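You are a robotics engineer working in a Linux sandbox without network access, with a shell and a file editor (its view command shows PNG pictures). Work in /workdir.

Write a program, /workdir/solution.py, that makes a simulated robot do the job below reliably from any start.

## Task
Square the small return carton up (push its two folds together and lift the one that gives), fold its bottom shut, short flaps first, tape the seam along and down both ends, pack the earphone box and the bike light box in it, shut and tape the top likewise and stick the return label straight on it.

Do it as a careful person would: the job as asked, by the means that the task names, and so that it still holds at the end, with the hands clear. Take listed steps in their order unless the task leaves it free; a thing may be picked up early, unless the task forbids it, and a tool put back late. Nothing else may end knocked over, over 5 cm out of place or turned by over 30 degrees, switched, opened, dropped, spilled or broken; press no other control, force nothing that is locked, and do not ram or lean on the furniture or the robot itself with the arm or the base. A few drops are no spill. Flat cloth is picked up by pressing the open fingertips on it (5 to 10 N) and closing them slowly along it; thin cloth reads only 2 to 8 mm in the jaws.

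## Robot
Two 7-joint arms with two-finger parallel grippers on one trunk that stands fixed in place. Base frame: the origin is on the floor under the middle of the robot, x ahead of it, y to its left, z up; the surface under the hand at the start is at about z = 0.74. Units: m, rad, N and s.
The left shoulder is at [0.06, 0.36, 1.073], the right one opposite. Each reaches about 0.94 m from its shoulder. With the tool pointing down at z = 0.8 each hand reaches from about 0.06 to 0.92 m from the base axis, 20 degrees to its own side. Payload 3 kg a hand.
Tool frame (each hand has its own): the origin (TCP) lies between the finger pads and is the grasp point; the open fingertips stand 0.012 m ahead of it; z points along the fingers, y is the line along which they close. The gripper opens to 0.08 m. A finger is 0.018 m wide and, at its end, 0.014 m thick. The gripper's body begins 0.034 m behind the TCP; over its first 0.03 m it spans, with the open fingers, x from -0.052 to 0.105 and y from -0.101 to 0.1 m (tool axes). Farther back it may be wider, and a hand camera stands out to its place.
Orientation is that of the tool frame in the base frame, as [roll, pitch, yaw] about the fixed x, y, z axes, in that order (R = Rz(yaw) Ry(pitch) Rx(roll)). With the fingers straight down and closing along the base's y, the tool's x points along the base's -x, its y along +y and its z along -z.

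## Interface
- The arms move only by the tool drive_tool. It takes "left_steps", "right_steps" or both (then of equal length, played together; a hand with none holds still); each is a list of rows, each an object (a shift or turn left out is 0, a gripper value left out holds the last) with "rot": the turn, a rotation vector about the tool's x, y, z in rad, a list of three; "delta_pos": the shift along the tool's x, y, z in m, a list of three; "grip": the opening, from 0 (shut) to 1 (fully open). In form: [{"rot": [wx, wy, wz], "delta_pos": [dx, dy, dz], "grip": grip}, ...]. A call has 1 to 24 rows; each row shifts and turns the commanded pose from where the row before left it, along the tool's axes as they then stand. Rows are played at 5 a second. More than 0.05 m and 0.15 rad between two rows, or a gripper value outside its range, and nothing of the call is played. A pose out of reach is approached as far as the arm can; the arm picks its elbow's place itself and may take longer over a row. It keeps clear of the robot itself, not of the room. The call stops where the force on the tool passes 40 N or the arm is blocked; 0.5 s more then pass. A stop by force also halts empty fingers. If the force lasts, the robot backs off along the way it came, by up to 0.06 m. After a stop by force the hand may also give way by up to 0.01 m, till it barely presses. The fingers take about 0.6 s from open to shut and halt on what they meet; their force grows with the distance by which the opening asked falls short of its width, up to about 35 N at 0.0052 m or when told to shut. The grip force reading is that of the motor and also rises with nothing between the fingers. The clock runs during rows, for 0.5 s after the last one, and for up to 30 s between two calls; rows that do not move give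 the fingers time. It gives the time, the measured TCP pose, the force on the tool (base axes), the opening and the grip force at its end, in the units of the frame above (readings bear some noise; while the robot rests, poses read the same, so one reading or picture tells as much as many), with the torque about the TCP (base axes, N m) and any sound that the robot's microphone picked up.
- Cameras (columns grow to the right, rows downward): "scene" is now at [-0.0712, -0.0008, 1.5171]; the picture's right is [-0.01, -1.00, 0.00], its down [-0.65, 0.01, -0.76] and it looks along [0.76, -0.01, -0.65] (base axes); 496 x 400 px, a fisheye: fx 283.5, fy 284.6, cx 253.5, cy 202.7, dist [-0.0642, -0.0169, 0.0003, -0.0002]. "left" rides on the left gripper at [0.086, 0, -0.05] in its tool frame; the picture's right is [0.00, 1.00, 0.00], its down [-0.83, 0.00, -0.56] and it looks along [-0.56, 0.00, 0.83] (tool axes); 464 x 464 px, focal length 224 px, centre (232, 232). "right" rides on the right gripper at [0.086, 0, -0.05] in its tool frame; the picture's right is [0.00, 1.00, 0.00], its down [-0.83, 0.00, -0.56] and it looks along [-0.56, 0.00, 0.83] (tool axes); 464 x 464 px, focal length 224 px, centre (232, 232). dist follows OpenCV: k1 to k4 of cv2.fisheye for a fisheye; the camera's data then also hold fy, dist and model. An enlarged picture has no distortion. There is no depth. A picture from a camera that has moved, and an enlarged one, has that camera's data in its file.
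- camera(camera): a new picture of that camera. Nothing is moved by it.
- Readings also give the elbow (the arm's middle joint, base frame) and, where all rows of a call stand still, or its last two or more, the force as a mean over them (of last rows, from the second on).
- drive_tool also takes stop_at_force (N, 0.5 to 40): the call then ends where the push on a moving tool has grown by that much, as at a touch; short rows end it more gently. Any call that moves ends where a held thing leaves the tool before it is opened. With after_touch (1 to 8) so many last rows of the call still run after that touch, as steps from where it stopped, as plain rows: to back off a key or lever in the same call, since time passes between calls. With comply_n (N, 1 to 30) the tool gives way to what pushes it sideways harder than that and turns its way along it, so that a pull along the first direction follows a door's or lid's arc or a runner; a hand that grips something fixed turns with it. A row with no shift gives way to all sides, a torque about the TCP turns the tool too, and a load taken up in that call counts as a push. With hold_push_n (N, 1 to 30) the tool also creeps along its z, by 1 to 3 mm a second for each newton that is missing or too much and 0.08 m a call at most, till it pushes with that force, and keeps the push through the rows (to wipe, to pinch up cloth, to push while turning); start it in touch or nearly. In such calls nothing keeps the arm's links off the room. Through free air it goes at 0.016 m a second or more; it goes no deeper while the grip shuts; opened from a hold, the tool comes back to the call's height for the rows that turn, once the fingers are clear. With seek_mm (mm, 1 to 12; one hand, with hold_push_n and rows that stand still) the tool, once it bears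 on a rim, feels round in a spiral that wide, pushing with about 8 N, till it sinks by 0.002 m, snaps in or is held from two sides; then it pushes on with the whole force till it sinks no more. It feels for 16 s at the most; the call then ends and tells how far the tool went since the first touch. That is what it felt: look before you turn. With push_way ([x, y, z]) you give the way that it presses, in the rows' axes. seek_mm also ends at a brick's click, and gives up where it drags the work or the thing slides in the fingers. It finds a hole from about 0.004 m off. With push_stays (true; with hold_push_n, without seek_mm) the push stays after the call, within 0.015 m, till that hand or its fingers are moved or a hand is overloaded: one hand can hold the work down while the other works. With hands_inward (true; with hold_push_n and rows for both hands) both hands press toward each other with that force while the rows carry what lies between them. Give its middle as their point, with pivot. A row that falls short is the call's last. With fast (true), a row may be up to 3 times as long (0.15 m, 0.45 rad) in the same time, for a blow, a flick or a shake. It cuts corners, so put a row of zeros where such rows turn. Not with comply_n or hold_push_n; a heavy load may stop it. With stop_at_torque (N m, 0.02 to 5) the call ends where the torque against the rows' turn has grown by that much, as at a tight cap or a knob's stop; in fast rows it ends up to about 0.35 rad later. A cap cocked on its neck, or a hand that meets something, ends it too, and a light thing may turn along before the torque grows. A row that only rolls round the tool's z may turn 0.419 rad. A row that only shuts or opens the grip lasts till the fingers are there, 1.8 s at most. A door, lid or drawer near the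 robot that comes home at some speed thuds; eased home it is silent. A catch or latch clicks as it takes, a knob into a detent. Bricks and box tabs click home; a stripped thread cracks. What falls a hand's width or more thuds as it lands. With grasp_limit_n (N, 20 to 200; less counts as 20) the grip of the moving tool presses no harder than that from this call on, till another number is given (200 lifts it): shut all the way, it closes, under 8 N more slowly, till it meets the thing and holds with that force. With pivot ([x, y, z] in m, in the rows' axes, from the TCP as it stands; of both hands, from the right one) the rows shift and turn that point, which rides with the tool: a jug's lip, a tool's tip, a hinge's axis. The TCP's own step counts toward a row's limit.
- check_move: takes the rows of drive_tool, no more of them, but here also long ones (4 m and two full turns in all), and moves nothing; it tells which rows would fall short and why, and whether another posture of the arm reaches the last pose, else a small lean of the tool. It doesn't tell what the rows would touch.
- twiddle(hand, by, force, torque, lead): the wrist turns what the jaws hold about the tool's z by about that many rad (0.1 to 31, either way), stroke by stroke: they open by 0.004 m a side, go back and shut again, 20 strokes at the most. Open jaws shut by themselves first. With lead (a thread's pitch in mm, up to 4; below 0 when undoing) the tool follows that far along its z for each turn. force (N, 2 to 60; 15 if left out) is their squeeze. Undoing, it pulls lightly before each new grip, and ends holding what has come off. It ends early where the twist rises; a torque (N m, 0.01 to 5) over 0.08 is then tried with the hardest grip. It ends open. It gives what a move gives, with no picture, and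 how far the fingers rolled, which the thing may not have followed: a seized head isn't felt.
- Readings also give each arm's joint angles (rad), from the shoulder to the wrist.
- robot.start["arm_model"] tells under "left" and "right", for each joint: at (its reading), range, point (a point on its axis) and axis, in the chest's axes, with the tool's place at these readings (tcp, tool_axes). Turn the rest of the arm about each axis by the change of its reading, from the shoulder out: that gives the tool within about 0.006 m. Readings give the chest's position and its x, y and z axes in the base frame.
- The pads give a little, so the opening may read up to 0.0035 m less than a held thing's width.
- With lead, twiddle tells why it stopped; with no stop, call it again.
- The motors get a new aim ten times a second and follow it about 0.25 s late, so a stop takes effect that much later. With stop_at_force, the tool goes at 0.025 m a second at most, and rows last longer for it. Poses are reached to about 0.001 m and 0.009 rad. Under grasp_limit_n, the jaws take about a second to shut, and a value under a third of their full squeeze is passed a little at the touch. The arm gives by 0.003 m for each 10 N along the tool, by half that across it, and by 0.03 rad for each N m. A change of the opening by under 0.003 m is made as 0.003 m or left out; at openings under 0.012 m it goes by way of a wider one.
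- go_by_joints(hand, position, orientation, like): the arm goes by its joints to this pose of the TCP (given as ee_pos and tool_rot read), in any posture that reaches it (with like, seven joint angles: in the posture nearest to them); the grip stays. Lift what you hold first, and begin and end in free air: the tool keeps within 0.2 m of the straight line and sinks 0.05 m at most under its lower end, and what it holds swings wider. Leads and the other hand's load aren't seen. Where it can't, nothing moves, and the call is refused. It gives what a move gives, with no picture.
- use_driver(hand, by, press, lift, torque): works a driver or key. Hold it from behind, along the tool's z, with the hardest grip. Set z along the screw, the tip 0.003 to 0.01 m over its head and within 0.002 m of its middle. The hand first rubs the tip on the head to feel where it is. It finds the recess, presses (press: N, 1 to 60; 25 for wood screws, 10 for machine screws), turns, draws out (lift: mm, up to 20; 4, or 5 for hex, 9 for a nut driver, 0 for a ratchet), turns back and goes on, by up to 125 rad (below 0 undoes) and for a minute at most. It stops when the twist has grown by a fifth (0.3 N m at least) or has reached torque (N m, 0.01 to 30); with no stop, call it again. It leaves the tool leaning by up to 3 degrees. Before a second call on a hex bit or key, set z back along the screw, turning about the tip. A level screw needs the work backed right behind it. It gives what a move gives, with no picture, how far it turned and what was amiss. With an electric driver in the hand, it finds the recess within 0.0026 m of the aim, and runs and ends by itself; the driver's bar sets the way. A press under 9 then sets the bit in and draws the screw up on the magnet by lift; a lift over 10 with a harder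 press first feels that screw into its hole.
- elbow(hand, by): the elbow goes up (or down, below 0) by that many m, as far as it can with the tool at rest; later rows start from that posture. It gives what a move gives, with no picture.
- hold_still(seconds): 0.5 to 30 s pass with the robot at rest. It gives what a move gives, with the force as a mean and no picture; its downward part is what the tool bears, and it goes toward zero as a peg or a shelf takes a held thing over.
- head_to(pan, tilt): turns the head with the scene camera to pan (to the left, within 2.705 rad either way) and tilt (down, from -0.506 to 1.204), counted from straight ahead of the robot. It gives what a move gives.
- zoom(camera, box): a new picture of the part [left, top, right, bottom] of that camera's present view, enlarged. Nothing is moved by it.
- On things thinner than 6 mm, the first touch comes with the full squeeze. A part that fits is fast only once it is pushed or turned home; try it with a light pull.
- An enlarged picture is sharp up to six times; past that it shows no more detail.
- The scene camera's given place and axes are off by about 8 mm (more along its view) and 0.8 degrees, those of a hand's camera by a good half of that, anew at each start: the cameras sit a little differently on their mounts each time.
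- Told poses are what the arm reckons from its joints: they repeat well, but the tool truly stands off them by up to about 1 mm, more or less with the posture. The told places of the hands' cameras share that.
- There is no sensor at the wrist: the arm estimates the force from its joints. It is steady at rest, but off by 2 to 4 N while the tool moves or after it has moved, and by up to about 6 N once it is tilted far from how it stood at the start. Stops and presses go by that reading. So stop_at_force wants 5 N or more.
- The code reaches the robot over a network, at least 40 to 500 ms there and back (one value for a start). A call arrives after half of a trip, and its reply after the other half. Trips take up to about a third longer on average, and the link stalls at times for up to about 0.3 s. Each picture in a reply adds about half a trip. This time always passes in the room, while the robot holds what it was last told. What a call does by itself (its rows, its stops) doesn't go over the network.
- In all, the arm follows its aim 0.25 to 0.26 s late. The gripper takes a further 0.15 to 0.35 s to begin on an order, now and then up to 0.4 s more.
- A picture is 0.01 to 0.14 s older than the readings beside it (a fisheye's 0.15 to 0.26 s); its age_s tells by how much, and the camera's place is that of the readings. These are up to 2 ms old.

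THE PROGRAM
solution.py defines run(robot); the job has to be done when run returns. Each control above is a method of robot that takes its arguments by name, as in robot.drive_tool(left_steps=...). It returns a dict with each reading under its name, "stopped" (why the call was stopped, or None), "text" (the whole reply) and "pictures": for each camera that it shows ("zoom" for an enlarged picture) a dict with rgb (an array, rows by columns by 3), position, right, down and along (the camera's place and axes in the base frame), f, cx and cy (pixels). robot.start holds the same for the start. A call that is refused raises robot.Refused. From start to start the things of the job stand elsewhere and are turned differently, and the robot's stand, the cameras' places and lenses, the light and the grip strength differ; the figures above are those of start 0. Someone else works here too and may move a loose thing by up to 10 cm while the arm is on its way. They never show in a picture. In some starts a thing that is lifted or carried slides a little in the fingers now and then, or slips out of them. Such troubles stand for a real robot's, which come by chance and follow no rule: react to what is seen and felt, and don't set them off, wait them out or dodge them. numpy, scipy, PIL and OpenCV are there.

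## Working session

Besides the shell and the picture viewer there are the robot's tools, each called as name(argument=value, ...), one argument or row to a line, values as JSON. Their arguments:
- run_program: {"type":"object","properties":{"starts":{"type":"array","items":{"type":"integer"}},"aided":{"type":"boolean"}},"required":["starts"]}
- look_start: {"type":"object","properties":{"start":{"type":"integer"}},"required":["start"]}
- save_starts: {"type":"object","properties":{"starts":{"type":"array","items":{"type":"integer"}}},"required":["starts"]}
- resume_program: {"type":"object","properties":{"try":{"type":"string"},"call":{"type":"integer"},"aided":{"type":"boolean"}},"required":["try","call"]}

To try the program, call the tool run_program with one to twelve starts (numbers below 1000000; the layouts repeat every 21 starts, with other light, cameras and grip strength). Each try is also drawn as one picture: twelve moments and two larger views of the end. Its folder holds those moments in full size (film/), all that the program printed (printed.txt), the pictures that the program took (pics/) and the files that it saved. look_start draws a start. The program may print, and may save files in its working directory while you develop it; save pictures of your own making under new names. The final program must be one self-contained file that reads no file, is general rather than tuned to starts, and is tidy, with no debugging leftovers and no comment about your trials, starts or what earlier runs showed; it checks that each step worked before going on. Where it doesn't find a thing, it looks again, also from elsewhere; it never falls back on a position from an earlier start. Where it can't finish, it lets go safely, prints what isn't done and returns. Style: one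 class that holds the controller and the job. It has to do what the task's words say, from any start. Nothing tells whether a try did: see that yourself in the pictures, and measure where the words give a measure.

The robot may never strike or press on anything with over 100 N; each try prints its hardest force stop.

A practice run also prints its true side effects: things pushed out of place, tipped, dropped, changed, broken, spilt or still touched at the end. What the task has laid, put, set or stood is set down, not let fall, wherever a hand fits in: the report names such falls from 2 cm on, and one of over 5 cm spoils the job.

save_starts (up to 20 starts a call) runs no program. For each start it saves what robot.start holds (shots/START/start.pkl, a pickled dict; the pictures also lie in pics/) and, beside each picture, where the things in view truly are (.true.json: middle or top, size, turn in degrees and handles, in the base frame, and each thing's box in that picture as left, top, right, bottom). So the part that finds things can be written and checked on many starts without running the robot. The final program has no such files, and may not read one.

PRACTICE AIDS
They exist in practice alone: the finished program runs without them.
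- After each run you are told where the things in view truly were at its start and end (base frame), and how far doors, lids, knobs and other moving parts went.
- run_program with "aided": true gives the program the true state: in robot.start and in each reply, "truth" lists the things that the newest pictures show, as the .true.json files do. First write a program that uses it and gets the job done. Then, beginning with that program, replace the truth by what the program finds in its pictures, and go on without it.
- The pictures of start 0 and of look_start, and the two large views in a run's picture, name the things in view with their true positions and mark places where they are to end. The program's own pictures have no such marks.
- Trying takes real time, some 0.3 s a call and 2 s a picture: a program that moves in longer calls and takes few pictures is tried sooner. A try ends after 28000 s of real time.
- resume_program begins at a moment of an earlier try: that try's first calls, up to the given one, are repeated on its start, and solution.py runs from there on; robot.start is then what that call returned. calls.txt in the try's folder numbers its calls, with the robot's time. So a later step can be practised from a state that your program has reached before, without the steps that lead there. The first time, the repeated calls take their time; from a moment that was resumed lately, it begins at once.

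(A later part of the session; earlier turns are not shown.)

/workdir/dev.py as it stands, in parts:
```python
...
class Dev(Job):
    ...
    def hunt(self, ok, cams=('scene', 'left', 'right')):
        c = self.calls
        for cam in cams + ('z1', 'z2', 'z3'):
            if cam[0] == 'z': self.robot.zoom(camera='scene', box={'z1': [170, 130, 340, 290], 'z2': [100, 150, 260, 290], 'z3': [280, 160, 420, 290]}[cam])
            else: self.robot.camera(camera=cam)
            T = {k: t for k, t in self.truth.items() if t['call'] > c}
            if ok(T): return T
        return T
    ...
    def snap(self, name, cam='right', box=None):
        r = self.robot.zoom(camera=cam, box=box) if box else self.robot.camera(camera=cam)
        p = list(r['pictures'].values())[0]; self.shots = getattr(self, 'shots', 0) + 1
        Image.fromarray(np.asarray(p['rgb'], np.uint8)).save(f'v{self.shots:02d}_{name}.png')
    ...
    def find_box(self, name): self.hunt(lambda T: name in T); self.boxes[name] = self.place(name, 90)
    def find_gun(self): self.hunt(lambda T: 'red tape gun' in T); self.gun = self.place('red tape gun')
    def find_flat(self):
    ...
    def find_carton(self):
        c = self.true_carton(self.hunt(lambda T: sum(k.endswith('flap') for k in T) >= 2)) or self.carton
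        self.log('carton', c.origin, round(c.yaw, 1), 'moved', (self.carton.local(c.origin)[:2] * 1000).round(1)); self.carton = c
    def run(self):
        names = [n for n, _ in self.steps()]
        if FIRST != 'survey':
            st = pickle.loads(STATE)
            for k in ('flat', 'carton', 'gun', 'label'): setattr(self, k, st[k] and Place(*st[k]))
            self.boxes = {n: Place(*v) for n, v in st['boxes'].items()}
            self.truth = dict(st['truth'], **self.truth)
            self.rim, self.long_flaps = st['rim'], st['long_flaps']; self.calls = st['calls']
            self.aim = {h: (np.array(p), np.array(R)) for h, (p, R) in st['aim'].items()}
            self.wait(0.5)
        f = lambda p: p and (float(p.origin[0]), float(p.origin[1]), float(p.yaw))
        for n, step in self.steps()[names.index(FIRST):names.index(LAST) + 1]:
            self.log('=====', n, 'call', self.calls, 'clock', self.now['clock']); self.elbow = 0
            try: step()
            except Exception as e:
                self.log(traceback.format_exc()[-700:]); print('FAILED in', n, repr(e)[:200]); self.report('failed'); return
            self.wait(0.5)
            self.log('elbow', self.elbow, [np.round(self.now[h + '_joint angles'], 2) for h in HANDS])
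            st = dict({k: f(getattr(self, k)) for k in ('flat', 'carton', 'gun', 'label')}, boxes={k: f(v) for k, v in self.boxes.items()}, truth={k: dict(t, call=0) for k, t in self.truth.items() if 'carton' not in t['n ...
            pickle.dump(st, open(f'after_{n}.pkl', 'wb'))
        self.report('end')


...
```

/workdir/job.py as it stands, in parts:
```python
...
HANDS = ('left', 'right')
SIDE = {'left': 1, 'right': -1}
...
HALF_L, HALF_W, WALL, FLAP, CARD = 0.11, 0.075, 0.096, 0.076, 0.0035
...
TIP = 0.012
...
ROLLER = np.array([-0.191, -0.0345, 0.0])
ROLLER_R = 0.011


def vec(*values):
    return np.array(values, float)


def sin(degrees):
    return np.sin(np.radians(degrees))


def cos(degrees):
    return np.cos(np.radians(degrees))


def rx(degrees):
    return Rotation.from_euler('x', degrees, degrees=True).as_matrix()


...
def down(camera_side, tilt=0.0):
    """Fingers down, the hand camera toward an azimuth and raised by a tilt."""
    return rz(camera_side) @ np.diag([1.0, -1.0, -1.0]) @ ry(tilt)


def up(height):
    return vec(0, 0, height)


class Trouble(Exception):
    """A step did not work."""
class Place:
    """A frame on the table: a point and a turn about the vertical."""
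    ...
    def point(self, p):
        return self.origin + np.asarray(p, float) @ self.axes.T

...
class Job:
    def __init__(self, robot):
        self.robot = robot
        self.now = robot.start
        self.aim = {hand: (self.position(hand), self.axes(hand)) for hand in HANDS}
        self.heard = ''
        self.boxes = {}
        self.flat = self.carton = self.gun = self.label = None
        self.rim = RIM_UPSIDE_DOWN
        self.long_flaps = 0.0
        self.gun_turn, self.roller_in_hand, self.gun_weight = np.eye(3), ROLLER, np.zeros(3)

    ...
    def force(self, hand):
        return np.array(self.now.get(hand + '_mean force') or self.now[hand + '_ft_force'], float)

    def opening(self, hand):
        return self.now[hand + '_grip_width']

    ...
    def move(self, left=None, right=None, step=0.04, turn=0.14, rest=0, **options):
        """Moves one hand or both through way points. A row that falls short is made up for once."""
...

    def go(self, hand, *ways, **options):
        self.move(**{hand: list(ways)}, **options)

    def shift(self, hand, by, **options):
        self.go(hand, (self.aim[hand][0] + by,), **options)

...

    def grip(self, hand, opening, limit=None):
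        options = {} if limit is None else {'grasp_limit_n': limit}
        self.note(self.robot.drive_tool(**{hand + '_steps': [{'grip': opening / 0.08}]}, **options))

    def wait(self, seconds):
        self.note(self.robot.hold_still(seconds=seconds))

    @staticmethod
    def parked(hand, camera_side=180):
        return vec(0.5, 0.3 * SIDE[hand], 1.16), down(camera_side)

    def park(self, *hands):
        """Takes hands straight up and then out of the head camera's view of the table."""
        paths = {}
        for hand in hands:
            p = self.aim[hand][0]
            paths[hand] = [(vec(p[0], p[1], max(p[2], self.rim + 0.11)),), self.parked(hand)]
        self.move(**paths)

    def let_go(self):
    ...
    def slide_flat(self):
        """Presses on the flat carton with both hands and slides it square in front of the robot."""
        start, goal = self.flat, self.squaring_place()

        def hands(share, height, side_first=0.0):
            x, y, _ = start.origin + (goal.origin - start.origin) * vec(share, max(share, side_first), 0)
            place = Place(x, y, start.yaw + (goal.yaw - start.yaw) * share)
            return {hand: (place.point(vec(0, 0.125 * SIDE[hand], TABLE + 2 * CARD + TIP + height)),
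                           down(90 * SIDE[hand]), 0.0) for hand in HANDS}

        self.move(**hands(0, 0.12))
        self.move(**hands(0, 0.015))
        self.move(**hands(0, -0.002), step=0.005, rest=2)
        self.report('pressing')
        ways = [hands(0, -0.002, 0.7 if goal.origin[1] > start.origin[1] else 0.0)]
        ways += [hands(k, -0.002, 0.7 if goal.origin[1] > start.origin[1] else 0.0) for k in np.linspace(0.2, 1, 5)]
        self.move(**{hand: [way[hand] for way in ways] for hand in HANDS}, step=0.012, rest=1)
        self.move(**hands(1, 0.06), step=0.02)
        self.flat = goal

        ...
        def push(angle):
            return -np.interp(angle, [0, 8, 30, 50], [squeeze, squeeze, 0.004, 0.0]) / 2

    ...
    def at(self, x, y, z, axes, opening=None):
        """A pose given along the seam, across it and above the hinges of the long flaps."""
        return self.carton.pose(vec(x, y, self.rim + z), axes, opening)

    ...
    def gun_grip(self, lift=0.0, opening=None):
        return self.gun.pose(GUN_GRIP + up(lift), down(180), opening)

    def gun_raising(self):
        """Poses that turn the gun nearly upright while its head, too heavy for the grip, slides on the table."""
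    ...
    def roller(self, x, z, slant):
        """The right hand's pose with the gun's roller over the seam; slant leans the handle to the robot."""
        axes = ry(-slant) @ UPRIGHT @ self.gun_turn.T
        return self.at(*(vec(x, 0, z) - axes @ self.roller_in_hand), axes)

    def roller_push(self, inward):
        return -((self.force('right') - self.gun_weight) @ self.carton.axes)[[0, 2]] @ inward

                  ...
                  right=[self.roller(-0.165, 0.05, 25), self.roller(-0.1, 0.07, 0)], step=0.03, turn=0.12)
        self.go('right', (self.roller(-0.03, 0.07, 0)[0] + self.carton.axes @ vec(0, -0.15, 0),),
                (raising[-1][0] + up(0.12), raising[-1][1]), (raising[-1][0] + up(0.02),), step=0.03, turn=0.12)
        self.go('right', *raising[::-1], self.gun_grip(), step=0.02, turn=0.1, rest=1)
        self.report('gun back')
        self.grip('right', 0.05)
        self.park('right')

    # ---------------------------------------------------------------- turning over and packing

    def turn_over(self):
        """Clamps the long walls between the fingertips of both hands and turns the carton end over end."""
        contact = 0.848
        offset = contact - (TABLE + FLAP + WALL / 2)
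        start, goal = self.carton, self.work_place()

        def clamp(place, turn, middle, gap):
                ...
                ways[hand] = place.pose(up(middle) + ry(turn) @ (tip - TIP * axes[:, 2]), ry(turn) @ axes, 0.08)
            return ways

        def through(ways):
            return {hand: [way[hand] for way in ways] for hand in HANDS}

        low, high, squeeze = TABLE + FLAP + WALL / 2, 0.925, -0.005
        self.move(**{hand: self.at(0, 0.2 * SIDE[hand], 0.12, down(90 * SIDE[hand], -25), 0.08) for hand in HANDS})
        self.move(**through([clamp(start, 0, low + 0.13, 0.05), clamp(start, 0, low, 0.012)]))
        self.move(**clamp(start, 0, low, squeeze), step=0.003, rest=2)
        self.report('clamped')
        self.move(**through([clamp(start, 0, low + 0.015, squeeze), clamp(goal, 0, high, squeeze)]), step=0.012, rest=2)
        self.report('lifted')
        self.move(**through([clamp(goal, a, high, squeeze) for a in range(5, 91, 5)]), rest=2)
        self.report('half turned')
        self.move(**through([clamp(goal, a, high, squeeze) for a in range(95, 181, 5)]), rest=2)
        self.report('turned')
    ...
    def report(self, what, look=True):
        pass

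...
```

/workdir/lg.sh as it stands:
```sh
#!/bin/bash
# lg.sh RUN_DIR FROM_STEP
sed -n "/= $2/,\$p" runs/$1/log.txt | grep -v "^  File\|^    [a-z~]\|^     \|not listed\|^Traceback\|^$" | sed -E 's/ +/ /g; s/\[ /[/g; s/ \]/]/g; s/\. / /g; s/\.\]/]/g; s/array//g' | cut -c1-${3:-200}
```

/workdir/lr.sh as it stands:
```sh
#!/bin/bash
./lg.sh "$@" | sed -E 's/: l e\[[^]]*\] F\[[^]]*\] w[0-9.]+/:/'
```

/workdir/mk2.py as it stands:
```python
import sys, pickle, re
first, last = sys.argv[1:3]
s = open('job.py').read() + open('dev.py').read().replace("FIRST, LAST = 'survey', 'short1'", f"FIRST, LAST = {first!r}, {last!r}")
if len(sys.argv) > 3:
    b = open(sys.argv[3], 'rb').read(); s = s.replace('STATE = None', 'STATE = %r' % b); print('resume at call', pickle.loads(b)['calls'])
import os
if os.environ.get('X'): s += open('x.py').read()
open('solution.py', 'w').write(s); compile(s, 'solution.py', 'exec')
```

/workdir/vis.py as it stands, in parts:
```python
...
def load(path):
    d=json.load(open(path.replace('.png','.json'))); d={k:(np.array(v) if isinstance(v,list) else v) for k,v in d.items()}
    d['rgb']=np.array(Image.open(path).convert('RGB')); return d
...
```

resume_program(
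  try="046_start4",
  call=124,
  aided=true,
)

```text
start 4: the program ran to its end; ended at 287 s after 50 calls; force stops 0; side effects: rt carton back bottom is still touched; rt carton front bottom is still touched; rt gun is still touched; picture: runs/050_start4/film.png
truly, at the start (base frame, m): small return carton middle [0.655, 0.216, 0.742], turned -69.0 degrees; earphone box middle [0.607, 0.414, 0.757], turned -32.0 degrees; small return carton inside top [0.615, 0.2, 0.818], turned -69.0 degrees; bike light box middle [0.798, 0.469, 0.76], turned -116.0 degrees; return label middle [0.718, -0.36, 0.815], turned -64.0 degrees; small return carton back bottom flap middle [0.629, 0.045, 0.751], turned to 0.0 degrees (shut 90.0, open 0.0); small return carton right bottom flap middle [0.646, 0.013, 0.744], turned to -0.0 degrees (shut 90.0, open 0.0); small return carton back wall middle [0.709, 0.076, 0.751], turned to 178.0 degrees (shut 90.0, open 0.0); red tape gun middle [0.738, -0.129, 0.769], turned -5.0 degrees; small return carton front bottom flap middle [0.574, 0.184, 0.742], turned to 0.0 degrees (shut 90.0, open 0.0); small return carton left bottom flap middle [0.565, 0.218, 0.748], turned to 0.0 degrees (shut 90.0, open 0.0); small return carton left wall middle [0.642, 0.248, 0.748], turned to 2.0 degrees (shut 90.0, open 0.0); small return carton back top flap middle [0.79, 0.108, 0.751], turned to 0.0 degrees (shut 90.0, open 0.0); label feeder middle [0.748, -0.346, 0.777], turned -64.0 degrees; small return carton left top flap middle [0.719, 0.278, 0.748], turned to 0.0 degrees (shut 90.0, open 0.0)
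truly, at the end (base frame, m): small return carton middle [0.659, 0.15, 0.864], turned 163.0 degrees; earphone box middle [0.63, 0.52, 0.757], turned 0.0 degrees; small return carton inside top [0.636, 0.077, 0.906], turned 163.0 degrees; bike light box middle [0.76, 0.521, 0.76], turned 180.0 degrees; return label middle [0.718, -0.36, 0.815], turned -64.0 degrees; small return carton right bottom flap middle [0.562, 0.099, 0.908], turned to 89.7 degrees (shut 90.0, open 0.0); small return carton back bottom flap middle [0.618, 0.042, 0.913], turned to 88.4 degrees (shut 90.0, open 0.0); small return carton front bottom flap middle [0.647, 0.114, 0.912], turned to 90.0 degrees (shut 90.0, open 0.0); red tape gun middle [0.741, 0.044, 1.04], turned -18.0 degrees; small return carton right wall middle [0.526, 0.111, 0.864], turned to 87.7 degrees (shut 90.0, open 0.0); small return carton back wall middle [0.607, 0.005, 0.864], turned to 92.3 degrees (shut 90.0, open 0.0); small return carton left bottom flap middle [0.704, 0.057, 0.908], turned to 89.7 degrees (shut 90.0, open 0.0); small return carton left wall middle [0.74, 0.044, 0.864], turned to 87.7 degrees (shut 90.0, open 0.0); small return carton right top flap middle [0.526, 0.111, 0.782], turned to 0.0 degrees (shut 90.0, open 0.0); small return carton back top flap middle [0.607, 0.005, 0.778], turned to -0.3 degrees (shut 90.0, open 0.0); small return carton front top flap middle [0.658, 0.149, 0.778], turned to 1.7 degrees (shut 90.0, open 0.0)
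truly, parts that move: small return carton back bottom flap turns from 90 (shut) to 0 (open) degrees: 0 at the start, 0 to 90.2 on the way, 88.4 at the end; small return carton right bottom flap turns from 90 (shut) to 0 (open) degrees: -0 at the start, -0 to 89.9 on the way, 89.7 at the end; small return carton back wall turns from 90 (shut) to 0 (open) degrees: 178 at the start, 92.1 to 178 on the way, 92.3 at the end; small return carton front bottom flap turns from 90 (shut) to 0 (open) degrees: 0 at the start, 0 to 90.2 on the way, 90 at the end; small return carton left bottom flap turns from 90 (shut) to 0 (open) degrees: 0 at the start, 0 to 89.9 on the way, 89.7 at the end; small return carton left wall turns from 90 (shut) to 0 (open) degrees: 2 at the start, 2 to 87.9 on the way, 87.7 at the end; small return carton back top flap turns from 90 (shut) to 0 (open) degrees: 0 at the start, -0.3 to 1.3 on the way, -0.3 at the end; small return carton left top flap turns from 90 (shut) to 0 (open) degrees: 0 at the start, 0 to 0 on the way, -0 at the end
FAILED in tape1 Trouble('the right hand cannot reach its aim')
```

```bash
cd /workdir && ./lr.sh 050_start4 tape1 | cut -c1-130
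```

```text
===== tape1 call 125 clock 212.6
carton [0.6328 0.0765 0] -17.5 moved [-1.2 -1.4]
[220 #130] gun: r e[-0.1 1.5 -0.6] F[2 -2 0] w22.1 T[-0.26 0.1 -0.09] | bb=90 fb=90 lb=89.7 lw=87.8 rb=89.7 | d[-0.1 0] 0.0 in[0.6
[223 #132] raising: r e[-0.5 1.1 0.4] F[1 -3 -3] w22.1 T[-0.19 0.03 -0.02] | bb=90 fb=90 lb=89.7 lw=87.8 rb=89.7 | d[-0.1 0] 0.0 i
[227 #134] raised: r e[-0.5 1 0] F[0 -3 -4] w22.1 T[-0.06 -0.08 -0.08] | bb=90 fb=90 lb=89.7 lw=87.8 rb=89.7 | d[-0.1 0] 0.0 in[0.
[232 #137] over: r e[-1.3 2 0.4] F[-0 -2 -3] w22.1 T[0.12 -0.15 -0.12] | bb=90 fb=90 lb=89.7 lw=87.8 rb=89.7 | d[-0.1 0] 0.0 in[0.
[234 #139] behind: r e[-1.5 1.8 0.6] F[0 -2 -4] w22.1 T[0.12 -0.08 0.03] | bb=90 fb=90 lb=89.7 lw=87.8 rb=89.7 | d[-0.1 0] 0.0 in[
[237 #141] free -35: r e[-1.5 2.6 0.7] F[1 -2 -4] w22.1 T[0.09 0.11 -0.15]
[239 #142] press -35 0.003: r e[0.4 1.3 1.2] F[4 -2 -4] w22.4 T[0.02 0.04 -0.7]
[240 #143] press -35 0.007: r e[-0.1 1.2 1.7] F[5 -2 -3] w22.9 T[-0.08 0.01 -0.68]
[242 #144] roll -35 : r e[-0.3 2.3 1.3] F[2 -0 -4] w22.9 T[-0.02 0.18 -0.57]
[246 #146] free 0: r e[-1.6 1.5 0.4] F[1 -2 -3] w22.1 T[0.18 0 -0.08]
[248 #147] press 0 0.003: r e[-0.6 1.1 0.8] F[4 -1 -3] w22.1 T[0.2 0.01 -0.66]
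[249 #148] press 0 0.007: r e[0.3 1.4 1.3] F[4 -2 -3] w22.1 T[0.05 -0.09 -0.72]
[251 #149] roll 0 : r e[-0.6 0.4 0.4] F[3 -2 -4] w22.4 T[-0.01 -0.05 -0.65]
[254 #151] free 6: r e[-2.2 1.5 0.4] F[1 -2 -3] w22.1 T[0.22 -0.03 0.06]
[256 #152] press 6 0.003: r e[-0.8 1.4 0.4] F[4 -4 -3] w22.1 T[0.13 -0.08 -0.4]
[257 #153] press 6 0.007: r e[-1 1.3 0.2] F[4 -3 -4] w22.1 T[-0.05 0.07 -0.52]
[259 #154] roll 6 : r e[-0.6 1.7 0] F[2 -4 -4] w22.1 T[-0.13 -0.03 -0.64]
[261 #156] free 12: r e[-1.9 1.8 0.6] F[0 -2 -4] w22.1 T[0.08 0.01 0.04]
[263 #157] press 12 0.003: r e[-0 1 0.8] F[3 -2 -5] w22.1 T[-0.03 0.06 -0.26]
[264 #158] press 12 0.007: r e[0.8 0.4 1] F[6 -1 -5] w22.1 T[0.13 0.14 -0.61]
[266 #159] roll 12 : r e[-0.6 0.6 0.3] F[2 -2 -4] w22.1 T[-0.09 0 -0.61]
[269 #161] free 18: r e[-2.1 1.9 0.2] F[0 -3 -5] w22.1 T[0.08 0.19 0.1]
[270 #162] press 18 0.003: r e[0.6 0.6 0.3] F[7 -2 -3] w22.4 T[0.04 0.1 -0.55]
[272 #163] press 18 0.007: r e[0.8 0.9 0.3] F[7 -2 -4] w22.9 T[0.19 0.32 -0.61]
[274 #164] roll 18 : r e[-0.5 1.3 0.3] F[3 -3 -3] w22.6 T[-0.02 -0.08 -0.2]
[276 #166] free 24: r e[-1.8 1.6 0.3] F[2 -2 -3] w22.1 T[0.14 0.09 -0.08]
[278 #167] press 24 0.003: r e[1.9 0.4 0.4] F[8 -2 -4] w22.9 T[-0.05 0.15 -0.7]
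[279 #168] press 24 0.007: r e[3.6 -0.6 1] F[14 -0 -3] w23.1 T[0.06 0.17 -0.7]
[281 #169] roll 24 : r e[3.1 -0.8 -4.6] F[9 -1 -15] w22.1 T[-0.26 0.45 -1.53]
[284 #171] roll 24 : r e[3.6 -2.2 -0.3] F[10 -5 -6] w22.1 T[0.35 0.27 -0.76]
[286 #172] roll 24 : r e[1.8 -2.5 -1.5] F[6 -6 -7] w22.1 T[0.49 0.32 -0.37]
 !! 173 right hand out of reach, approached as far as the arm can: row 2 (row 2: the arm would meet the other arm; short by 0.004 
(tail, -0.047, -0.03, -0.013, 0.002)], vec(-1, 0), 2.5, 0.0017, 0.0)
<run_path>.Trouble: the right hand cannot reach its aim
[287 #173] failed: r e[0 0 0] F[7 -6 -7] w22.1 T[0.57 0.38 -0.29] | bb=88.4 fb=90 lb=89.7 lw=87.7 rb=89.7 | d[-0.4 1] 0.0 in[0.636
```

```bash
cd /workdir && cat > x.py <<'E'

class X(Dev):
    def find_gun(self): pass
    def roll(self, spots, inward, push, give, depth):
        wall=spots[0][0]; took=False
        for lam,d in ((-8,0.006), (8,0.009)):
            self.go('right', self.roller(wall+0.012, -0.062, lam), step=0.01, rest=2); self.report('free %d'%lam, False)
            self.go('right', self.roller(wall-d, -0.062, lam), step=0.004, rest=2); self.report('press %d %g'%(lam,d), False)
            for z in (-0.04,-0.02,0):
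                self.heard=''
                self.go('right', self.roller(wall-d, z, lam), step=0.004, rest=2); self.report('roll %d %s'%(lam,self.heard), False)
                took|='rip' in self.heard
            if took: break
            self.go('right', self.roller(wall+0.012, 0, lam), step=0.01)
        self.snap('s', 'scene', [200, 90, 360, 250])
        if not took:
            top=CARD+ROLLER_R; lam=-28
            self.go('right', self.roller(wall+0.012, 0.03, -8), self.roller(0.105, top+0.006, lam), step=0.01, rest=2); self.report('free', False)
            for d in np.arange(-0.001,0.0061,0.0007):
                self.heard=''
                self.go('right', self.roller(0.105, top-d, lam), step=0.004, rest=2); self.report('press %g'%d, False)
                self.go('right', self.roller(0.075, top-d, lam), step=0.005, rest=2); self.report('roll %s'%self.heard, False)
                if 'rip' in self.heard: break
                self.go('right', self.roller(0.075, top+0.004, lam), self.roller(0.105, top+0.004, lam), step=0.01)
        raise Trouble('end')
def run(robot): X(robot).run()
E
X=1 python3 mk2.py tape1 tape1 runs/046_start4/after_long1.pkl
```

```text
resume at call 124
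```

resume_program(
  try="046_start4",
  call=124,
  aided=true,
)

```text
start 4: the program ran to its end; ended at 269 s after 36 calls; force stops 0; side effects: rt carton back bottom is still touched; rt carton front bottom is still touched; rt gun is still touched; picture: runs/051_start4/film.png
truly, at the start (base frame, m): small return carton middle [0.655, 0.216, 0.742], turned -69.0 degrees; earphone box middle [0.607, 0.414, 0.757], turned -32.0 degrees; small return carton inside top [0.615, 0.2, 0.818], turned -69.0 degrees; bike light box middle [0.798, 0.469, 0.76], turned -116.0 degrees; return label middle [0.718, -0.36, 0.815], turned -64.0 degrees; small return carton back bottom flap middle [0.629, 0.045, 0.751], turned to 0.0 degrees (shut 90.0, open 0.0); small return carton right bottom flap middle [0.646, 0.013, 0.744], turned to -0.0 degrees (shut 90.0, open 0.0); small return carton back wall middle [0.709, 0.076, 0.751], turned to 178.0 degrees (shut 90.0, open 0.0); red tape gun middle [0.738, -0.129, 0.769], turned -5.0 degrees; small return carton front bottom flap middle [0.574, 0.184, 0.742], turned to 0.0 degrees (shut 90.0, open 0.0); small return carton left bottom flap middle [0.565, 0.218, 0.748], turned to 0.0 degrees (shut 90.0, open 0.0); small return carton left wall middle [0.642, 0.248, 0.748], turned to 2.0 degrees (shut 90.0, open 0.0); small return carton back top flap middle [0.79, 0.108, 0.751], turned to 0.0 degrees (shut 90.0, open 0.0); label feeder middle [0.748, -0.346, 0.777], turned -64.0 degrees; small return carton left top flap middle [0.719, 0.278, 0.748], turned to 0.0 degrees (shut 90.0, open 0.0)
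truly, at the end (base frame, m): small return carton middle [0.659, 0.149, 0.864], turned 163.0 degrees; earphone box middle [0.63, 0.52, 0.757], turned 0.0 degrees; small return carton inside top [0.636, 0.076, 0.906], turned 163.0 degrees; bike light box middle [0.76, 0.521, 0.76], turned 180.0 degrees; return label middle [0.718, -0.36, 0.815], turned -64.0 degrees; small return carton right bottom flap middle [0.562, 0.097, 0.908], turned to 90.0 degrees (shut 90.0, open 0.0); small return carton back bottom flap middle [0.619, 0.04, 0.912], turned to 90.2 degrees (shut 90.0, open 0.0); small return carton front bottom flap middle [0.647, 0.112, 0.912], turned to 90.3 degrees (shut 90.0, open 0.0); red tape gun middle [0.808, 0.025, 1.026], turned 165.0 degrees; small return carton right wall middle [0.526, 0.11, 0.864], turned to 87.8 degrees (shut 90.0, open 0.0); small return carton back wall middle [0.607, 0.004, 0.864], turned to 92.2 degrees (shut 90.0, open 0.0); small return carton left bottom flap middle [0.704, 0.056, 0.908], turned to 90.0 degrees (shut 90.0, open 0.0); small return carton left wall middle [0.74, 0.043, 0.864], turned to 87.8 degrees (shut 90.0, open 0.0); small return carton right top flap middle [0.526, 0.11, 0.782], turned to 0.0 degrees (shut 90.0, open 0.0); small return carton back top flap middle [0.607, 0.004, 0.778], turned to 0.7 degrees (shut 90.0, open 0.0); small return carton front top flap middle [0.658, 0.148, 0.778], turned to 0.8 degrees (shut 90.0, open 0.0)
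truly, parts that move: small return carton back bottom flap turns from 90 (shut) to 0 (open) degrees: 0 at the start, 0 to 90.3 on the way, 90.2 at the end; small return carton right bottom flap turns from 90 (shut) to 0 (open) degrees: -0 at the start, -0 to 90 on the way, 90 at the end; small return carton back wall turns from 90 (shut) to 0 (open) degrees: 178 at the start, 92.1 to 178 on the way, 92.2 at the end; small return carton front bottom flap turns from 90 (shut) to 0 (open) degrees: 0 at the start, 0 to 90.3 on the way, 90.3 at the end; small return carton left bottom flap turns from 90 (shut) to 0 (open) degrees: 0 at the start, 0 to 90 on the way, 90 at the end; small return carton left wall turns from 90 (shut) to 0 (open) degrees: 2 at the start, 2 to 87.9 on the way, 87.8 at the end; small return carton back top flap turns from 90 (shut) to 0 (open) degrees: 0 at the start, 0 to 0.7 on the way, 0.7 at the end; small return carton left top flap turns from 90 (shut) to 0 (open) degrees: 0 at the start, 0 to 0 on the way, -0 at the end
FAILED in tape1 Trouble('end')
```

```bash
cd /workdir && ./lr.sh 051_start4 tape1 | cut -c1-110 | tail -n +7
```

```text
[235 #139] behind: r e[-1.5 1.8 0.4] F[1 -3 -2] w22.1 T[0.09 -0.19 0.02] | bb=90 fb=90 lb=89.7 lw=87.8 rb=89.7
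[236 #141] free -8: r e[-1 2.1 0.6] F[0 -3 -2] w22.1 T[0.06 -0.19 -0.05]
[238 #142] press -8 0.006: r e[0.4 1.1 1] F[4 -2 -4] w22.1 T[0.08 0.21 -0.54]
[240 #143] roll -8 : r e[-0.1 1 0.3] F[2 -1 -4] w22.1 T[-0.11 -0.06 -0.58]
[242 #144] roll -8 : r e[-0.6 1.1 0.7] F[3 -2 -6] w22.1 T[0.03 0.13 -0.68]
[244 #145] roll -8 : r e[-0.6 1 1.2] F[3 -1 -5] w22.4 T[0.08 0.13 -0.55]
[248 #147] free 8: r e[-1.5 1.5 0.7] F[1 -2 -3] w22.1 T[0.14 -0.03 -0.04]
[250 #148] press 8 0.009: r e[-1 0.8 1] F[4 -2 -3] w22.4 T[-0.04 -0.06 -0.67]
[252 #149] roll 8 : r e[-1 0.8 0.1] F[2 -3 -4] w22.4 T[-0.18 0.03 -0.77]
[254 #150] roll 8 : r e[-0.4 1.1 0.8] F[3 -2 -4] w22.4 T[0.14 0.08 -0.44]
[256 #151] roll 8 : r e[-0.3 0.6 0.4] F[3 -3 -3] w22.4 T[-0 -0.11 -0.59]
[261 #154] free: r e[-1.7 2.4 1.5] F[-1 -1 -4] w22.1 T[-0.02 0.05 -0.21]
[262 #155] press -0.001: r e[-2.4 2.2 2] F[-0 -3 -2] w22.1 T[0.04 -0.01 0.09]
[264 #156] roll : r e[-1.5 1.6 1.7] F[1 -2 -1] w22.1 T[0.24 -0.04 0.15]
[267 #158] press -0.0003: r e[-1.8 1.8 2.5] F[1 -2 -1] w22.1 T[0.12 -0.07 0.28]
[269 #159] roll heard: ripheard: rip: r e[-1.1 1.6 2] F[0 -4 -1] w22.1 T[0.18 0.19 0.34]
<run_path>.Trouble: end
[269 #159] failed: r e[-1.1 1.6 2] F[0 -4 -1] w22.1 T[0.18 0.19 0.34] | bb=90.2 fb=90.3 lb=90 lw=87.8 rb=90 | 
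```

```bash
cd /workdir && python3 - <<'E'
import pickle
S=pickle.load(open('shots/4/start.pkl','rb'))
for k,v in S.items(): print(k, str(v)[:700] if k in('text',) else str(v)[:80])
E
grep -h -o "finger_force: [0-9.]*\|grip force[^,;]*" runs/04[4-6]_start*/text.txt | sort | uniq -c | sort -k1nr | head -5; for r in 044_start1 046_start3 046_start4; do echo $r; grep -o "[a-z]*_finger_force: [0-9.]*" runs/$r/text.txt | sort -k2n | awk '{m[$1]=$2} END{for(k in m)print k,m[k]}'; done; grep -A22 "### 130" runs/051_start4/text.txt | cut -c1-300
```

```text
stopped None
text clock: 0.0
left_ee_pos: [0.4267, 0.3532, 1.0793]
left_tool_rot: [3.141, 0.0, 3.141]
left_ft_force: [0.0, 0.0, 0.0]
left_torque: [0.0, 0.0, 0.0]
left_grip_width: 0.0801
left_finger_force: 0.1
left_joint angles: [0.03, -0.572, -0.009, 2.604, -0.005, 1.11, 0.024]
left_elbow: [-0.042, 0.3639, 1.3829]
right_ee_pos: [0.4809, -0.0682, 0.9878]
right_tool_rot: [-3.141, 0.0, 3.14]
right_ft_force: [0.0, 0.0, 0.0]
right_torque: [0.0, 0.0, 0.0]
right_grip_width: 0.0801
right_finger_force: 0.1
right_joint angles: [0.531, 0.0, 0.077, 2.299, 0.0, 0.841, 0.607]
right_elbow: [0.1282, -0.3129, 1.3891]
chest position: [0.0, -0.0, 1.0731]
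chest axes: [[1.0, 0.0, 0.0], [0.0, 1.0, 0.0], [0.0, 0.0, 1.0]]
head pan, 
clock 0.0
left_ee_pos [0.4267, 0.3532, 1.0793]
left_tool_rot [3.141, 0.0, 3.141]
left_ft_force [0.0, 0.0, 0.0]
left_torque [0.0, 0.0, 0.0]
left_grip_width 0.0801
left_finger_force 0.1
left_joint angles [0.03, -0.572, -0.009, 2.604, -0.005, 1.11, 0.024]
left_elbow [-0.042, 0.3639, 1.3829]
right_ee_pos [0.4809, -0.0682, 0.9878]
right_tool_rot [-3.141, 0.0, 3.14]
right_ft_force [0.0, 0.0, 0.0]
right_torque [0.0, 0.0, 0.0]
right_grip_width 0.0801
right_finger_force 0.1
right_joint angles [0.531, 0.0, 0.077, 2.299, 0.0, 0.841, 0.607]
right_elbow [0.1282, -0.3129, 1.3891]
chest position [0.0, -0.0, 1.0731]
chest axes [[1.0, 0.0, 0.0], [0.0, 1.0, 0.0], [0.0, 0.0, 1.0]]
head pan, tilt [0.166, 0.922]
pictures {'scene': {'position': array([-0.0845,  0.0134,  1.498 ]), 'right': array([ 0.16
arm_model {'left': {'at': [0.02915, -0.57212, -0.0096, 2.60421, -0.00559, 1.11003, 0.02374
    323 finger_force: 0.1
    303 finger_force: 0.0
     52 finger_force: 0.2
     15 finger_force: 0.3
     10 finger_force: 16.4
044_start1
left_finger_force: 0.1
right_finger_force: 0.1
046_start3
left_finger_force: 20.7
right_finger_force: 42.7
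046_start4
left_finger_force: 21.3
right_finger_force: 21.4
### 130 drive_tool {'right_steps': 1, 'grasp_limit_n': 200} 
 clock: 220.2
left_ee_pos: [0.5961, 0.0861, 0.9259]
left_tool_rot: [3.141, 0.005, 2.833]
left_ft_force: [-3.3, 1.3, 14.0]
left_mean force: [-3.35, 1.42, 14.1]
left_torque: [0.09, -0.12, 0.15]
left_grip_width: 0.078
left_finger_force: 0.1
left_joint angles: [-0.405, 0.55, 0.946, 1.986, -0.574, 0.894, 0.538]
left_elbow: [0.276, 0.38, 1.3166]
right_ee_pos: [0.6861, -0.1396, 0.7694]
right_tool_rot: [3.141, 0.004, 3.058]
right_ft_force: [1.4, -2.5, 1.4]
right_mean force: [1.47, -3.15, 1.13]
right_torque: [0.04, 0.02, 0.09]
right_grip_width: 0.0221
right_finger_force: 20.5
right_joint angles: [0.335, 0.789, 0.003, 1.723, -0.009, 0.628, 0.428]
right_elbow: [0.3269, -0.267, 1.2371]
right joints allow a turn about the tool's z of: [1.92, -4.538]
chest position: [-0.0004, -0.0, 1.0731]
chest axes: [[1.0, 0.0, 0.0004], [0.0, 1.0, 0.0], [-0.0004, 0.0, 1.0]]
```

```bash
cd /workdir
python3 - <<'E'
s=open('job.py').read()
a=s.index("    def roller_push(self, inward):")
b=s.index("    # ---------------------------------------------------------------- turning over")
s=s[:a]+'''    def take_gun(self):
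        self.go('right', self.gun_grip(0.1, 0.05))
        self.go('right', self.gun_grip(0.03), self.gun_grip(), step=0.015, rest=1)
        self.grip('right', 0.0, limit=200)
        self.report('gun')
        if abs(self.opening('right') - 0.022) > 0.004:
            raise Trouble('the tape gun is not in the hand')
        raising = self.gun_raising()
        self.go('right', *raising, step=0.02, turn=0.1)
        self.shift('right', up(0.03), step=0.015)
        self.shift('right', up(0.09), step=0.03)
        self.report('raised')

    def put_gun_back(self):
        raising = self.gun_raising()
        p, axes = raising[-1]
        self.go('right', (p + up(0.12), axes), (p + up(0.02),), step=0.03, turn=0.12)
        self.go('right', *raising[::-1], self.gun_grip(), step=0.02, turn=0.1, rest=1)
        self.report('gun back')
        self.grip('right', 0.05)
        self.shift('right', up(0.1))

    def load(self):
        """The force on the gun in the carton's axes, and its torque about the fingers."""
        return np.append(self.force('right') @ self.carton.axes, self.now['right_torque'] @ self.axes('right')[:, 2])

    def roll(self, spots, inward, push, depth, tries):
        """Rolls along one face through spots (x, z, slant), keeping up a push. Where no tape is heard to run, it
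        goes back and presses harder. Gives the depth that the push needed, or None if the tape did not take."""
        across = inward[0] < 0
        give = 0.0017 if across else 0.0005

        def pose(spot, deep):
            return self.roller(*(vec(*spot[:2]) + deep * inward), spot[2])

        def missing():
            load = self.load() - self.idle_load
            return push - (load[3] / ROLLER[0] if across else -load[[0, 2]] @ inward)

        for _ in range(3 if across else 8):
            self.go('right', pose(spots[0], depth), step=0.004, rest=3)
            self.report('press %.4f %.1f' % (depth, push - missing()), False)
            if missing() < 0.15 * push:
                break
            depth += min(0.8 * give * missing(), 0.004)
        for start, end in zip(spots, spots[1:]):
            for attempt in range(tries):
                if attempt:
                    self.go('right', pose(end, depth - 0.012), pose(start, depth - 0.012), step=0.006)
                    depth += 0.002
                    self.go('right', pose(start, depth), step=0.004, rest=1)
                self.heard = ''
                self.go('right', pose(end, depth), step=0.005, turn=0.05, rest=3)
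                self.report('roll %s %.4f %.1f %s' % (np.round(end, 3), depth, push - missing(), self.heard), False)
                if 'rip' in self.heard:
                    depth += np.clip(0.5 * give * missing(), -0.001, 0.002)
                    break
            else:
                return None
        return depth

    def lay_strip(self, from_far_end):
        """Tapes up the far end, if the grip can press there, along the seam and down the near end, and cuts the
        strip. Tells whether the far end was taped."""
        wall, top = HALF_L + CARD + ROLLER_R, CARD + ROLLER_R

        def steady(y, z):
            axes = down(180) @ rx(50)
            return self.at(*(vec(0.03, y, CARD + z) - axes @ vec(0, -0.04, TIP)), axes, 0.08)

        if from_far_end:
            self.go('left', self.at(-0.04, 0, 0.05, down(180), 0.08))
            self.go('left', self.at(-0.04, 0, TIP - 0.005, down(180)), step=0.008)
        else:
            self.go('left', steady(0.14, 0.1), steady(0.056, 0.015))
            self.go('left', steady(0.056, -0.009), step=0.005, rest=2)
        self.take_gun()
        first = HALF_L if from_far_end else -0.02
        far_end = from_far_end and self.now['right_finger_force'] > 28
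        over = self.roller(wall + 0.02 if far_end else first, 0.04, 0 if far_end else -8)
        self.go('right', (over[0] + self.carton.axes @ vec(0, -0.16, 0), over[1]), over, step=0.03, turn=0.12, rest=3)
        self.idle_load = self.load()
        self.report('over')

        if far_end:
            self.go('right', self.roller(wall + 0.012, -TAIL, 6), step=0.02, rest=3)
            self.idle_load[3] = self.load()[3]
            depth = self.roll([(wall, z, 6) for z in np.linspace(-TAIL, 0, 5)], vec(-1, 0), 5.6, 0.006, 2)
            far_end = depth is not None
            if far_end:
                self.go('right', *[self.roller(wall - ROLLER_R + (ROLLER_R - depth) * cos(a), (top - 0.004) * sin(a), 6)
                                   for a in range(15, 91, 15)], step=0.003)
            else:
                self.go('right', self.roller(wall + 0.004, top + 0.004, 6), self.roller(HALF_L, top + 0.004, 6), step=0.006)
        depth = 0.003
        if from_far_end:
            depth = self.roll([(HALF_L, top, 0), (0.085, top, -4), (0.055, top, -8)], vec(0, -1), 8, depth, 5)
            self.report('far part')
            if depth is None:
                raise Trouble('the tape does not take on the seam')
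            self.shift('left', up(0.03), step=0.01)
            self.go('left', self.at(-0.04, 0.17, 0.06, down(180)), steady(0.14, 0.04), steady(0.056, 0.015), step=0.03)
            self.go('left', steady(0.056, -0.009), step=0.005, rest=2)
            self.report('steadied')
        spots = [(x, top, np.interp(x, [-0.05, 0.055], [6, -8])) for x in np.linspace(min(first, 0.055), -HALF_L, 6)]
        depth = self.roll(spots, vec(0, -1), 8, depth, 5)
        self.report('top')
        if depth is None:
            raise Trouble('the tape does not take on the seam')
        self.go('right', *[self.roller(-HALF_L - (wall - HALF_L - 0.004) * sin(a), (top - depth) * cos(a), 6 + a)
                           for a in range(10, 91, 10)], step=0.005, turn=0.08)
        if self.roll([(-wall, z, 96) for z in np.linspace(0, -TAIL, 5)], vec(1, 0), 7, 0.004, 5) is None:
            raise Trouble('the tape does not take on the near end')
        self.report('near end')

        self.heard = ''
        for slant in (50, 42, 36, 31, 26):
            self.go('right', self.roller(-wall + 0.002, -TAIL, slant), turn=0.08, rest=2)
            self.report('cut %d %s' % (slant, self.heard), False)
            if 'snap' in self.heard:
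                break
        self.go('right', self.roller(-0.165, -TAIL, slant), step=0.012)
        self.shift('left', up(0.04), step=0.015)
        self.move(left=[self.at(0.0, 0.22, 0.15, down(180)), self.parked('left')],
                  right=[self.roller(-0.165, 0.05, 25), self.roller(-0.1, 0.07, 0)], step=0.03, turn=0.12)
        self.go('right', (self.roller(-0.03, 0.07, 0)[0] + self.carton.axes @ vec(0, -0.15, 0),), step=0.03)
        self.put_gun_back()
        self.park('right')
        return far_end

    def turn_round(self):
        """Pushes the carton at opposite corners, twice by a quarter turn, so that its ends change places."""
        for spot in (vec(-HALF_L - CARD, 0.05, 0), vec(-0.05, -HALF_W - CARD, 0)):
            self.find_carton()
            start = self.carton
            outward = vec(-1, 0, 0) if abs(spot[0]) > HALF_L else vec(0, -1, 0)

            def both(turn, gap, height):
                place = Place(*start.origin[:2], start.yaw - turn, self.rim + height)
                normal = place.axes @ outward
                p = spot + outward * (0.013 * abs(normal[0]) + 0.009 * abs(normal[1]) + gap)
                return {hand: (place.point(p * SIDE[hand]), down(90 * SIDE[hand], -10), 0.0) for hand in HANDS}

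            self.move(**both(0, 0.012, 0.09))
            self.move(**both(0, 0.012, -0.012), step=0.02)
            self.move(**self.through([both(a, 0, -0.012) for a in range(0, 91, 5)]), step=0.008, rest=1)
            self.report('pushed round')
            self.move(**self.through([both(90, 0.012, -0.012), both(90, 0.012, 0.09)]), step=0.015)
            self.park(*HANDS)
            self.carton = Place(*start.origin[:2], start.yaw - 90)
        self.carton = Place(*self.carton.origin[:2], self.carton.yaw + 180)
        self.front = -self.front

    def tape_seam(self):
        if not self.lay_strip(True):
            self.turn_round()
            self.find_carton()
            self.find_gun()
            self.lay_strip(False)

'''+s[b:]
s=s.replace('''        def through(ways):
            return {hand: [way[hand] for way in ways] for hand in HANDS}

''','').replace('**through(','**self.through(')
s=s.replace('''    def go(self, hand, *ways''','''    @staticmethod
    def through(ways):
        return {hand: [way[hand] for way in ways] for hand in HANDS}

    def go(self, hand, *ways''')
s=s.replace("**{hand: [way[hand] for way in ways] for hand in HANDS}","**self.through(ways)")
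s=s.replace("self.gun_weight = np.eye(3), ROLLER, np.zeros(3)","self.idle_load = np.eye(3), ROLLER, np.zeros(4)\n        self.front = 1")
s=s.replace("ROLLER_R = 0.011\n","ROLLER_R = 0.011\nTAIL = 0.062\n")
open('job.py','w').write(s)
s=open('dev.py').read()
s=s.replace("self.hunt(lambda T: 'red tape gun' in T); self.gun","self.gun")
s=s.replace("self.rim, self.long_flaps = st['rim'], st['long_flaps'];","self.rim, self.long_flaps, self.front = st['rim'], st['long_flaps'], st.get('front', 1);")
s=s.replace("rim=self.rim,","rim=self.rim, front=self.front,")
open('dev.py','w').write(s)
E
cat > x.py <<'E'

class X(Dev):
    def report(self, what, look=True):
        super().report(what, look)
        if what in ('steadied','near end','gun back') or what.startswith('cut 36'): self.snap(what[:4], 'scene', [160, 90, 360, 290])
        if what in ('pushed round',): self.snap('round', 'scene', [130, 60, 390, 320])
def run(robot): X(robot).run()
E
X=1 python3 mk2.py tape1 turn runs/046_start4/after_long1.pkl
```

```text
resume at call 124
```

resume_program(
  try="046_start4",
  call=124,
  aided=true,
)

```text
start 4: the program ran to its end; ended at 305 s after 49 calls; force stops 0; side effects: rt carton front bottom is still touched; rt gun is still touched; picture: runs/052_start4/film.png
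truly, at the start (base frame, m): small return carton middle [0.655, 0.216, 0.742], turned -69.0 degrees; earphone box middle [0.607, 0.414, 0.757], turned -32.0 degrees; small return carton inside top [0.615, 0.2, 0.818], turned -69.0 degrees; bike light box middle [0.798, 0.469, 0.76], turned -116.0 degrees; return label middle [0.718, -0.36, 0.815], turned -64.0 degrees; small return carton back bottom flap middle [0.629, 0.045, 0.751], turned to 0.0 degrees (shut 90.0, open 0.0); small return carton right bottom flap middle [0.646, 0.013, 0.744], turned to -0.0 degrees (shut 90.0, open 0.0); small return carton back wall middle [0.709, 0.076, 0.751], turned to 178.0 degrees (shut 90.0, open 0.0); red tape gun middle [0.738, -0.129, 0.769], turned -5.0 degrees; small return carton front bottom flap middle [0.574, 0.184, 0.742], turned to 0.0 degrees (shut 90.0, open 0.0); small return carton left bottom flap middle [0.565, 0.218, 0.748], turned to 0.0 degrees (shut 90.0, open 0.0); small return carton left wall middle [0.642, 0.248, 0.748], turned to 2.0 degrees (shut 90.0, open 0.0); small return carton back top flap middle [0.79, 0.108, 0.751], turned to 0.0 degrees (shut 90.0, open 0.0); label feeder middle [0.748, -0.346, 0.777], turned -64.0 degrees; small return carton left top flap middle [0.719, 0.278, 0.748], turned to 0.0 degrees (shut 90.0, open 0.0)
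truly, at the end (base frame, m): small return carton middle [0.661, 0.148, 0.864], turned 165.0 degrees; earphone box middle [0.63, 0.52, 0.757], turned 0.0 degrees; small return carton inside top [0.641, 0.074, 0.906], turned 165.0 degrees; bike light box middle [0.76, 0.521, 0.76], turned 180.0 degrees; return label middle [0.718, -0.36, 0.815], turned -64.0 degrees; small return carton front bottom flap middle [0.651, 0.111, 0.912], turned to 90.3 degrees (shut 90.0, open 0.0); red tape gun middle [0.386, 0.159, 0.908], turned -17.0 degrees; small return carton left bottom flap middle [0.71, 0.056, 0.908], turned to 90.0 degrees (shut 90.0, open 0.0); small return carton front top flap middle [0.661, 0.146, 0.778], turned to 2.0 degrees (shut 90.0, open 0.0); small return carton left wall middle [0.746, 0.045, 0.864], turned to 87.9 degrees (shut 90.0, open 0.0); small return carton back bottom flap middle [0.626, 0.038, 0.912], turned to 90.2 degrees (shut 90.0, open 0.0); small return carton right bottom flap middle [0.567, 0.093, 0.908], turned to 90.0 degrees (shut 90.0, open 0.0); small return carton left top flap middle [0.746, 0.045, 0.782], turned to -0.0 degrees (shut 90.0, open 0.0); small return carton right wall middle [0.531, 0.104, 0.864], turned to 87.9 degrees (shut 90.0, open 0.0); small return carton back wall middle [0.616, 0.001, 0.864], turned to 92.1 degrees (shut 90.0, open 0.0); small return carton right top flap middle [0.531, 0.104, 0.782], turned to 0.0 degrees (shut 90.0, open 0.0)
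truly, parts that move: small return carton back bottom flap turns from 90 (shut) to 0 (open) degrees: 0 at the start, 0 to 90.3 on the way, 90.2 at the end; small return carton right bottom flap turns from 90 (shut) to 0 (open) degrees: -0 at the start, -0 to 90 on the way, 90 at the end; small return carton back wall turns from 90 (shut) to 0 (open) degrees: 178 at the start, 92.1 to 178 on the way, 92.1 at the end; small return carton front bottom flap turns from 90 (shut) to 0 (open) degrees: 0 at the start, 0 to 90.3 on the way, 90.3 at the end; small return carton left bottom flap turns from 90 (shut) to 0 (open) degrees: 0 at the start, 0 to 90 on the way, 90 at the end; small return carton left wall turns from 90 (shut) to 0 (open) degrees: 2 at the start, 2 to 87.9 on the way, 87.9 at the end; small return carton back top flap turns from 90 (shut) to 0 (open) degrees: 0 at the start, 0 to 1 on the way, 0.6 at the end; small return carton left top flap turns from 90 (shut) to 0 (open) degrees: 0 at the start, 0 to 0 on the way, -0 at the end
FAILED in tape1 Trouble('the tape does not take on the near end')
```

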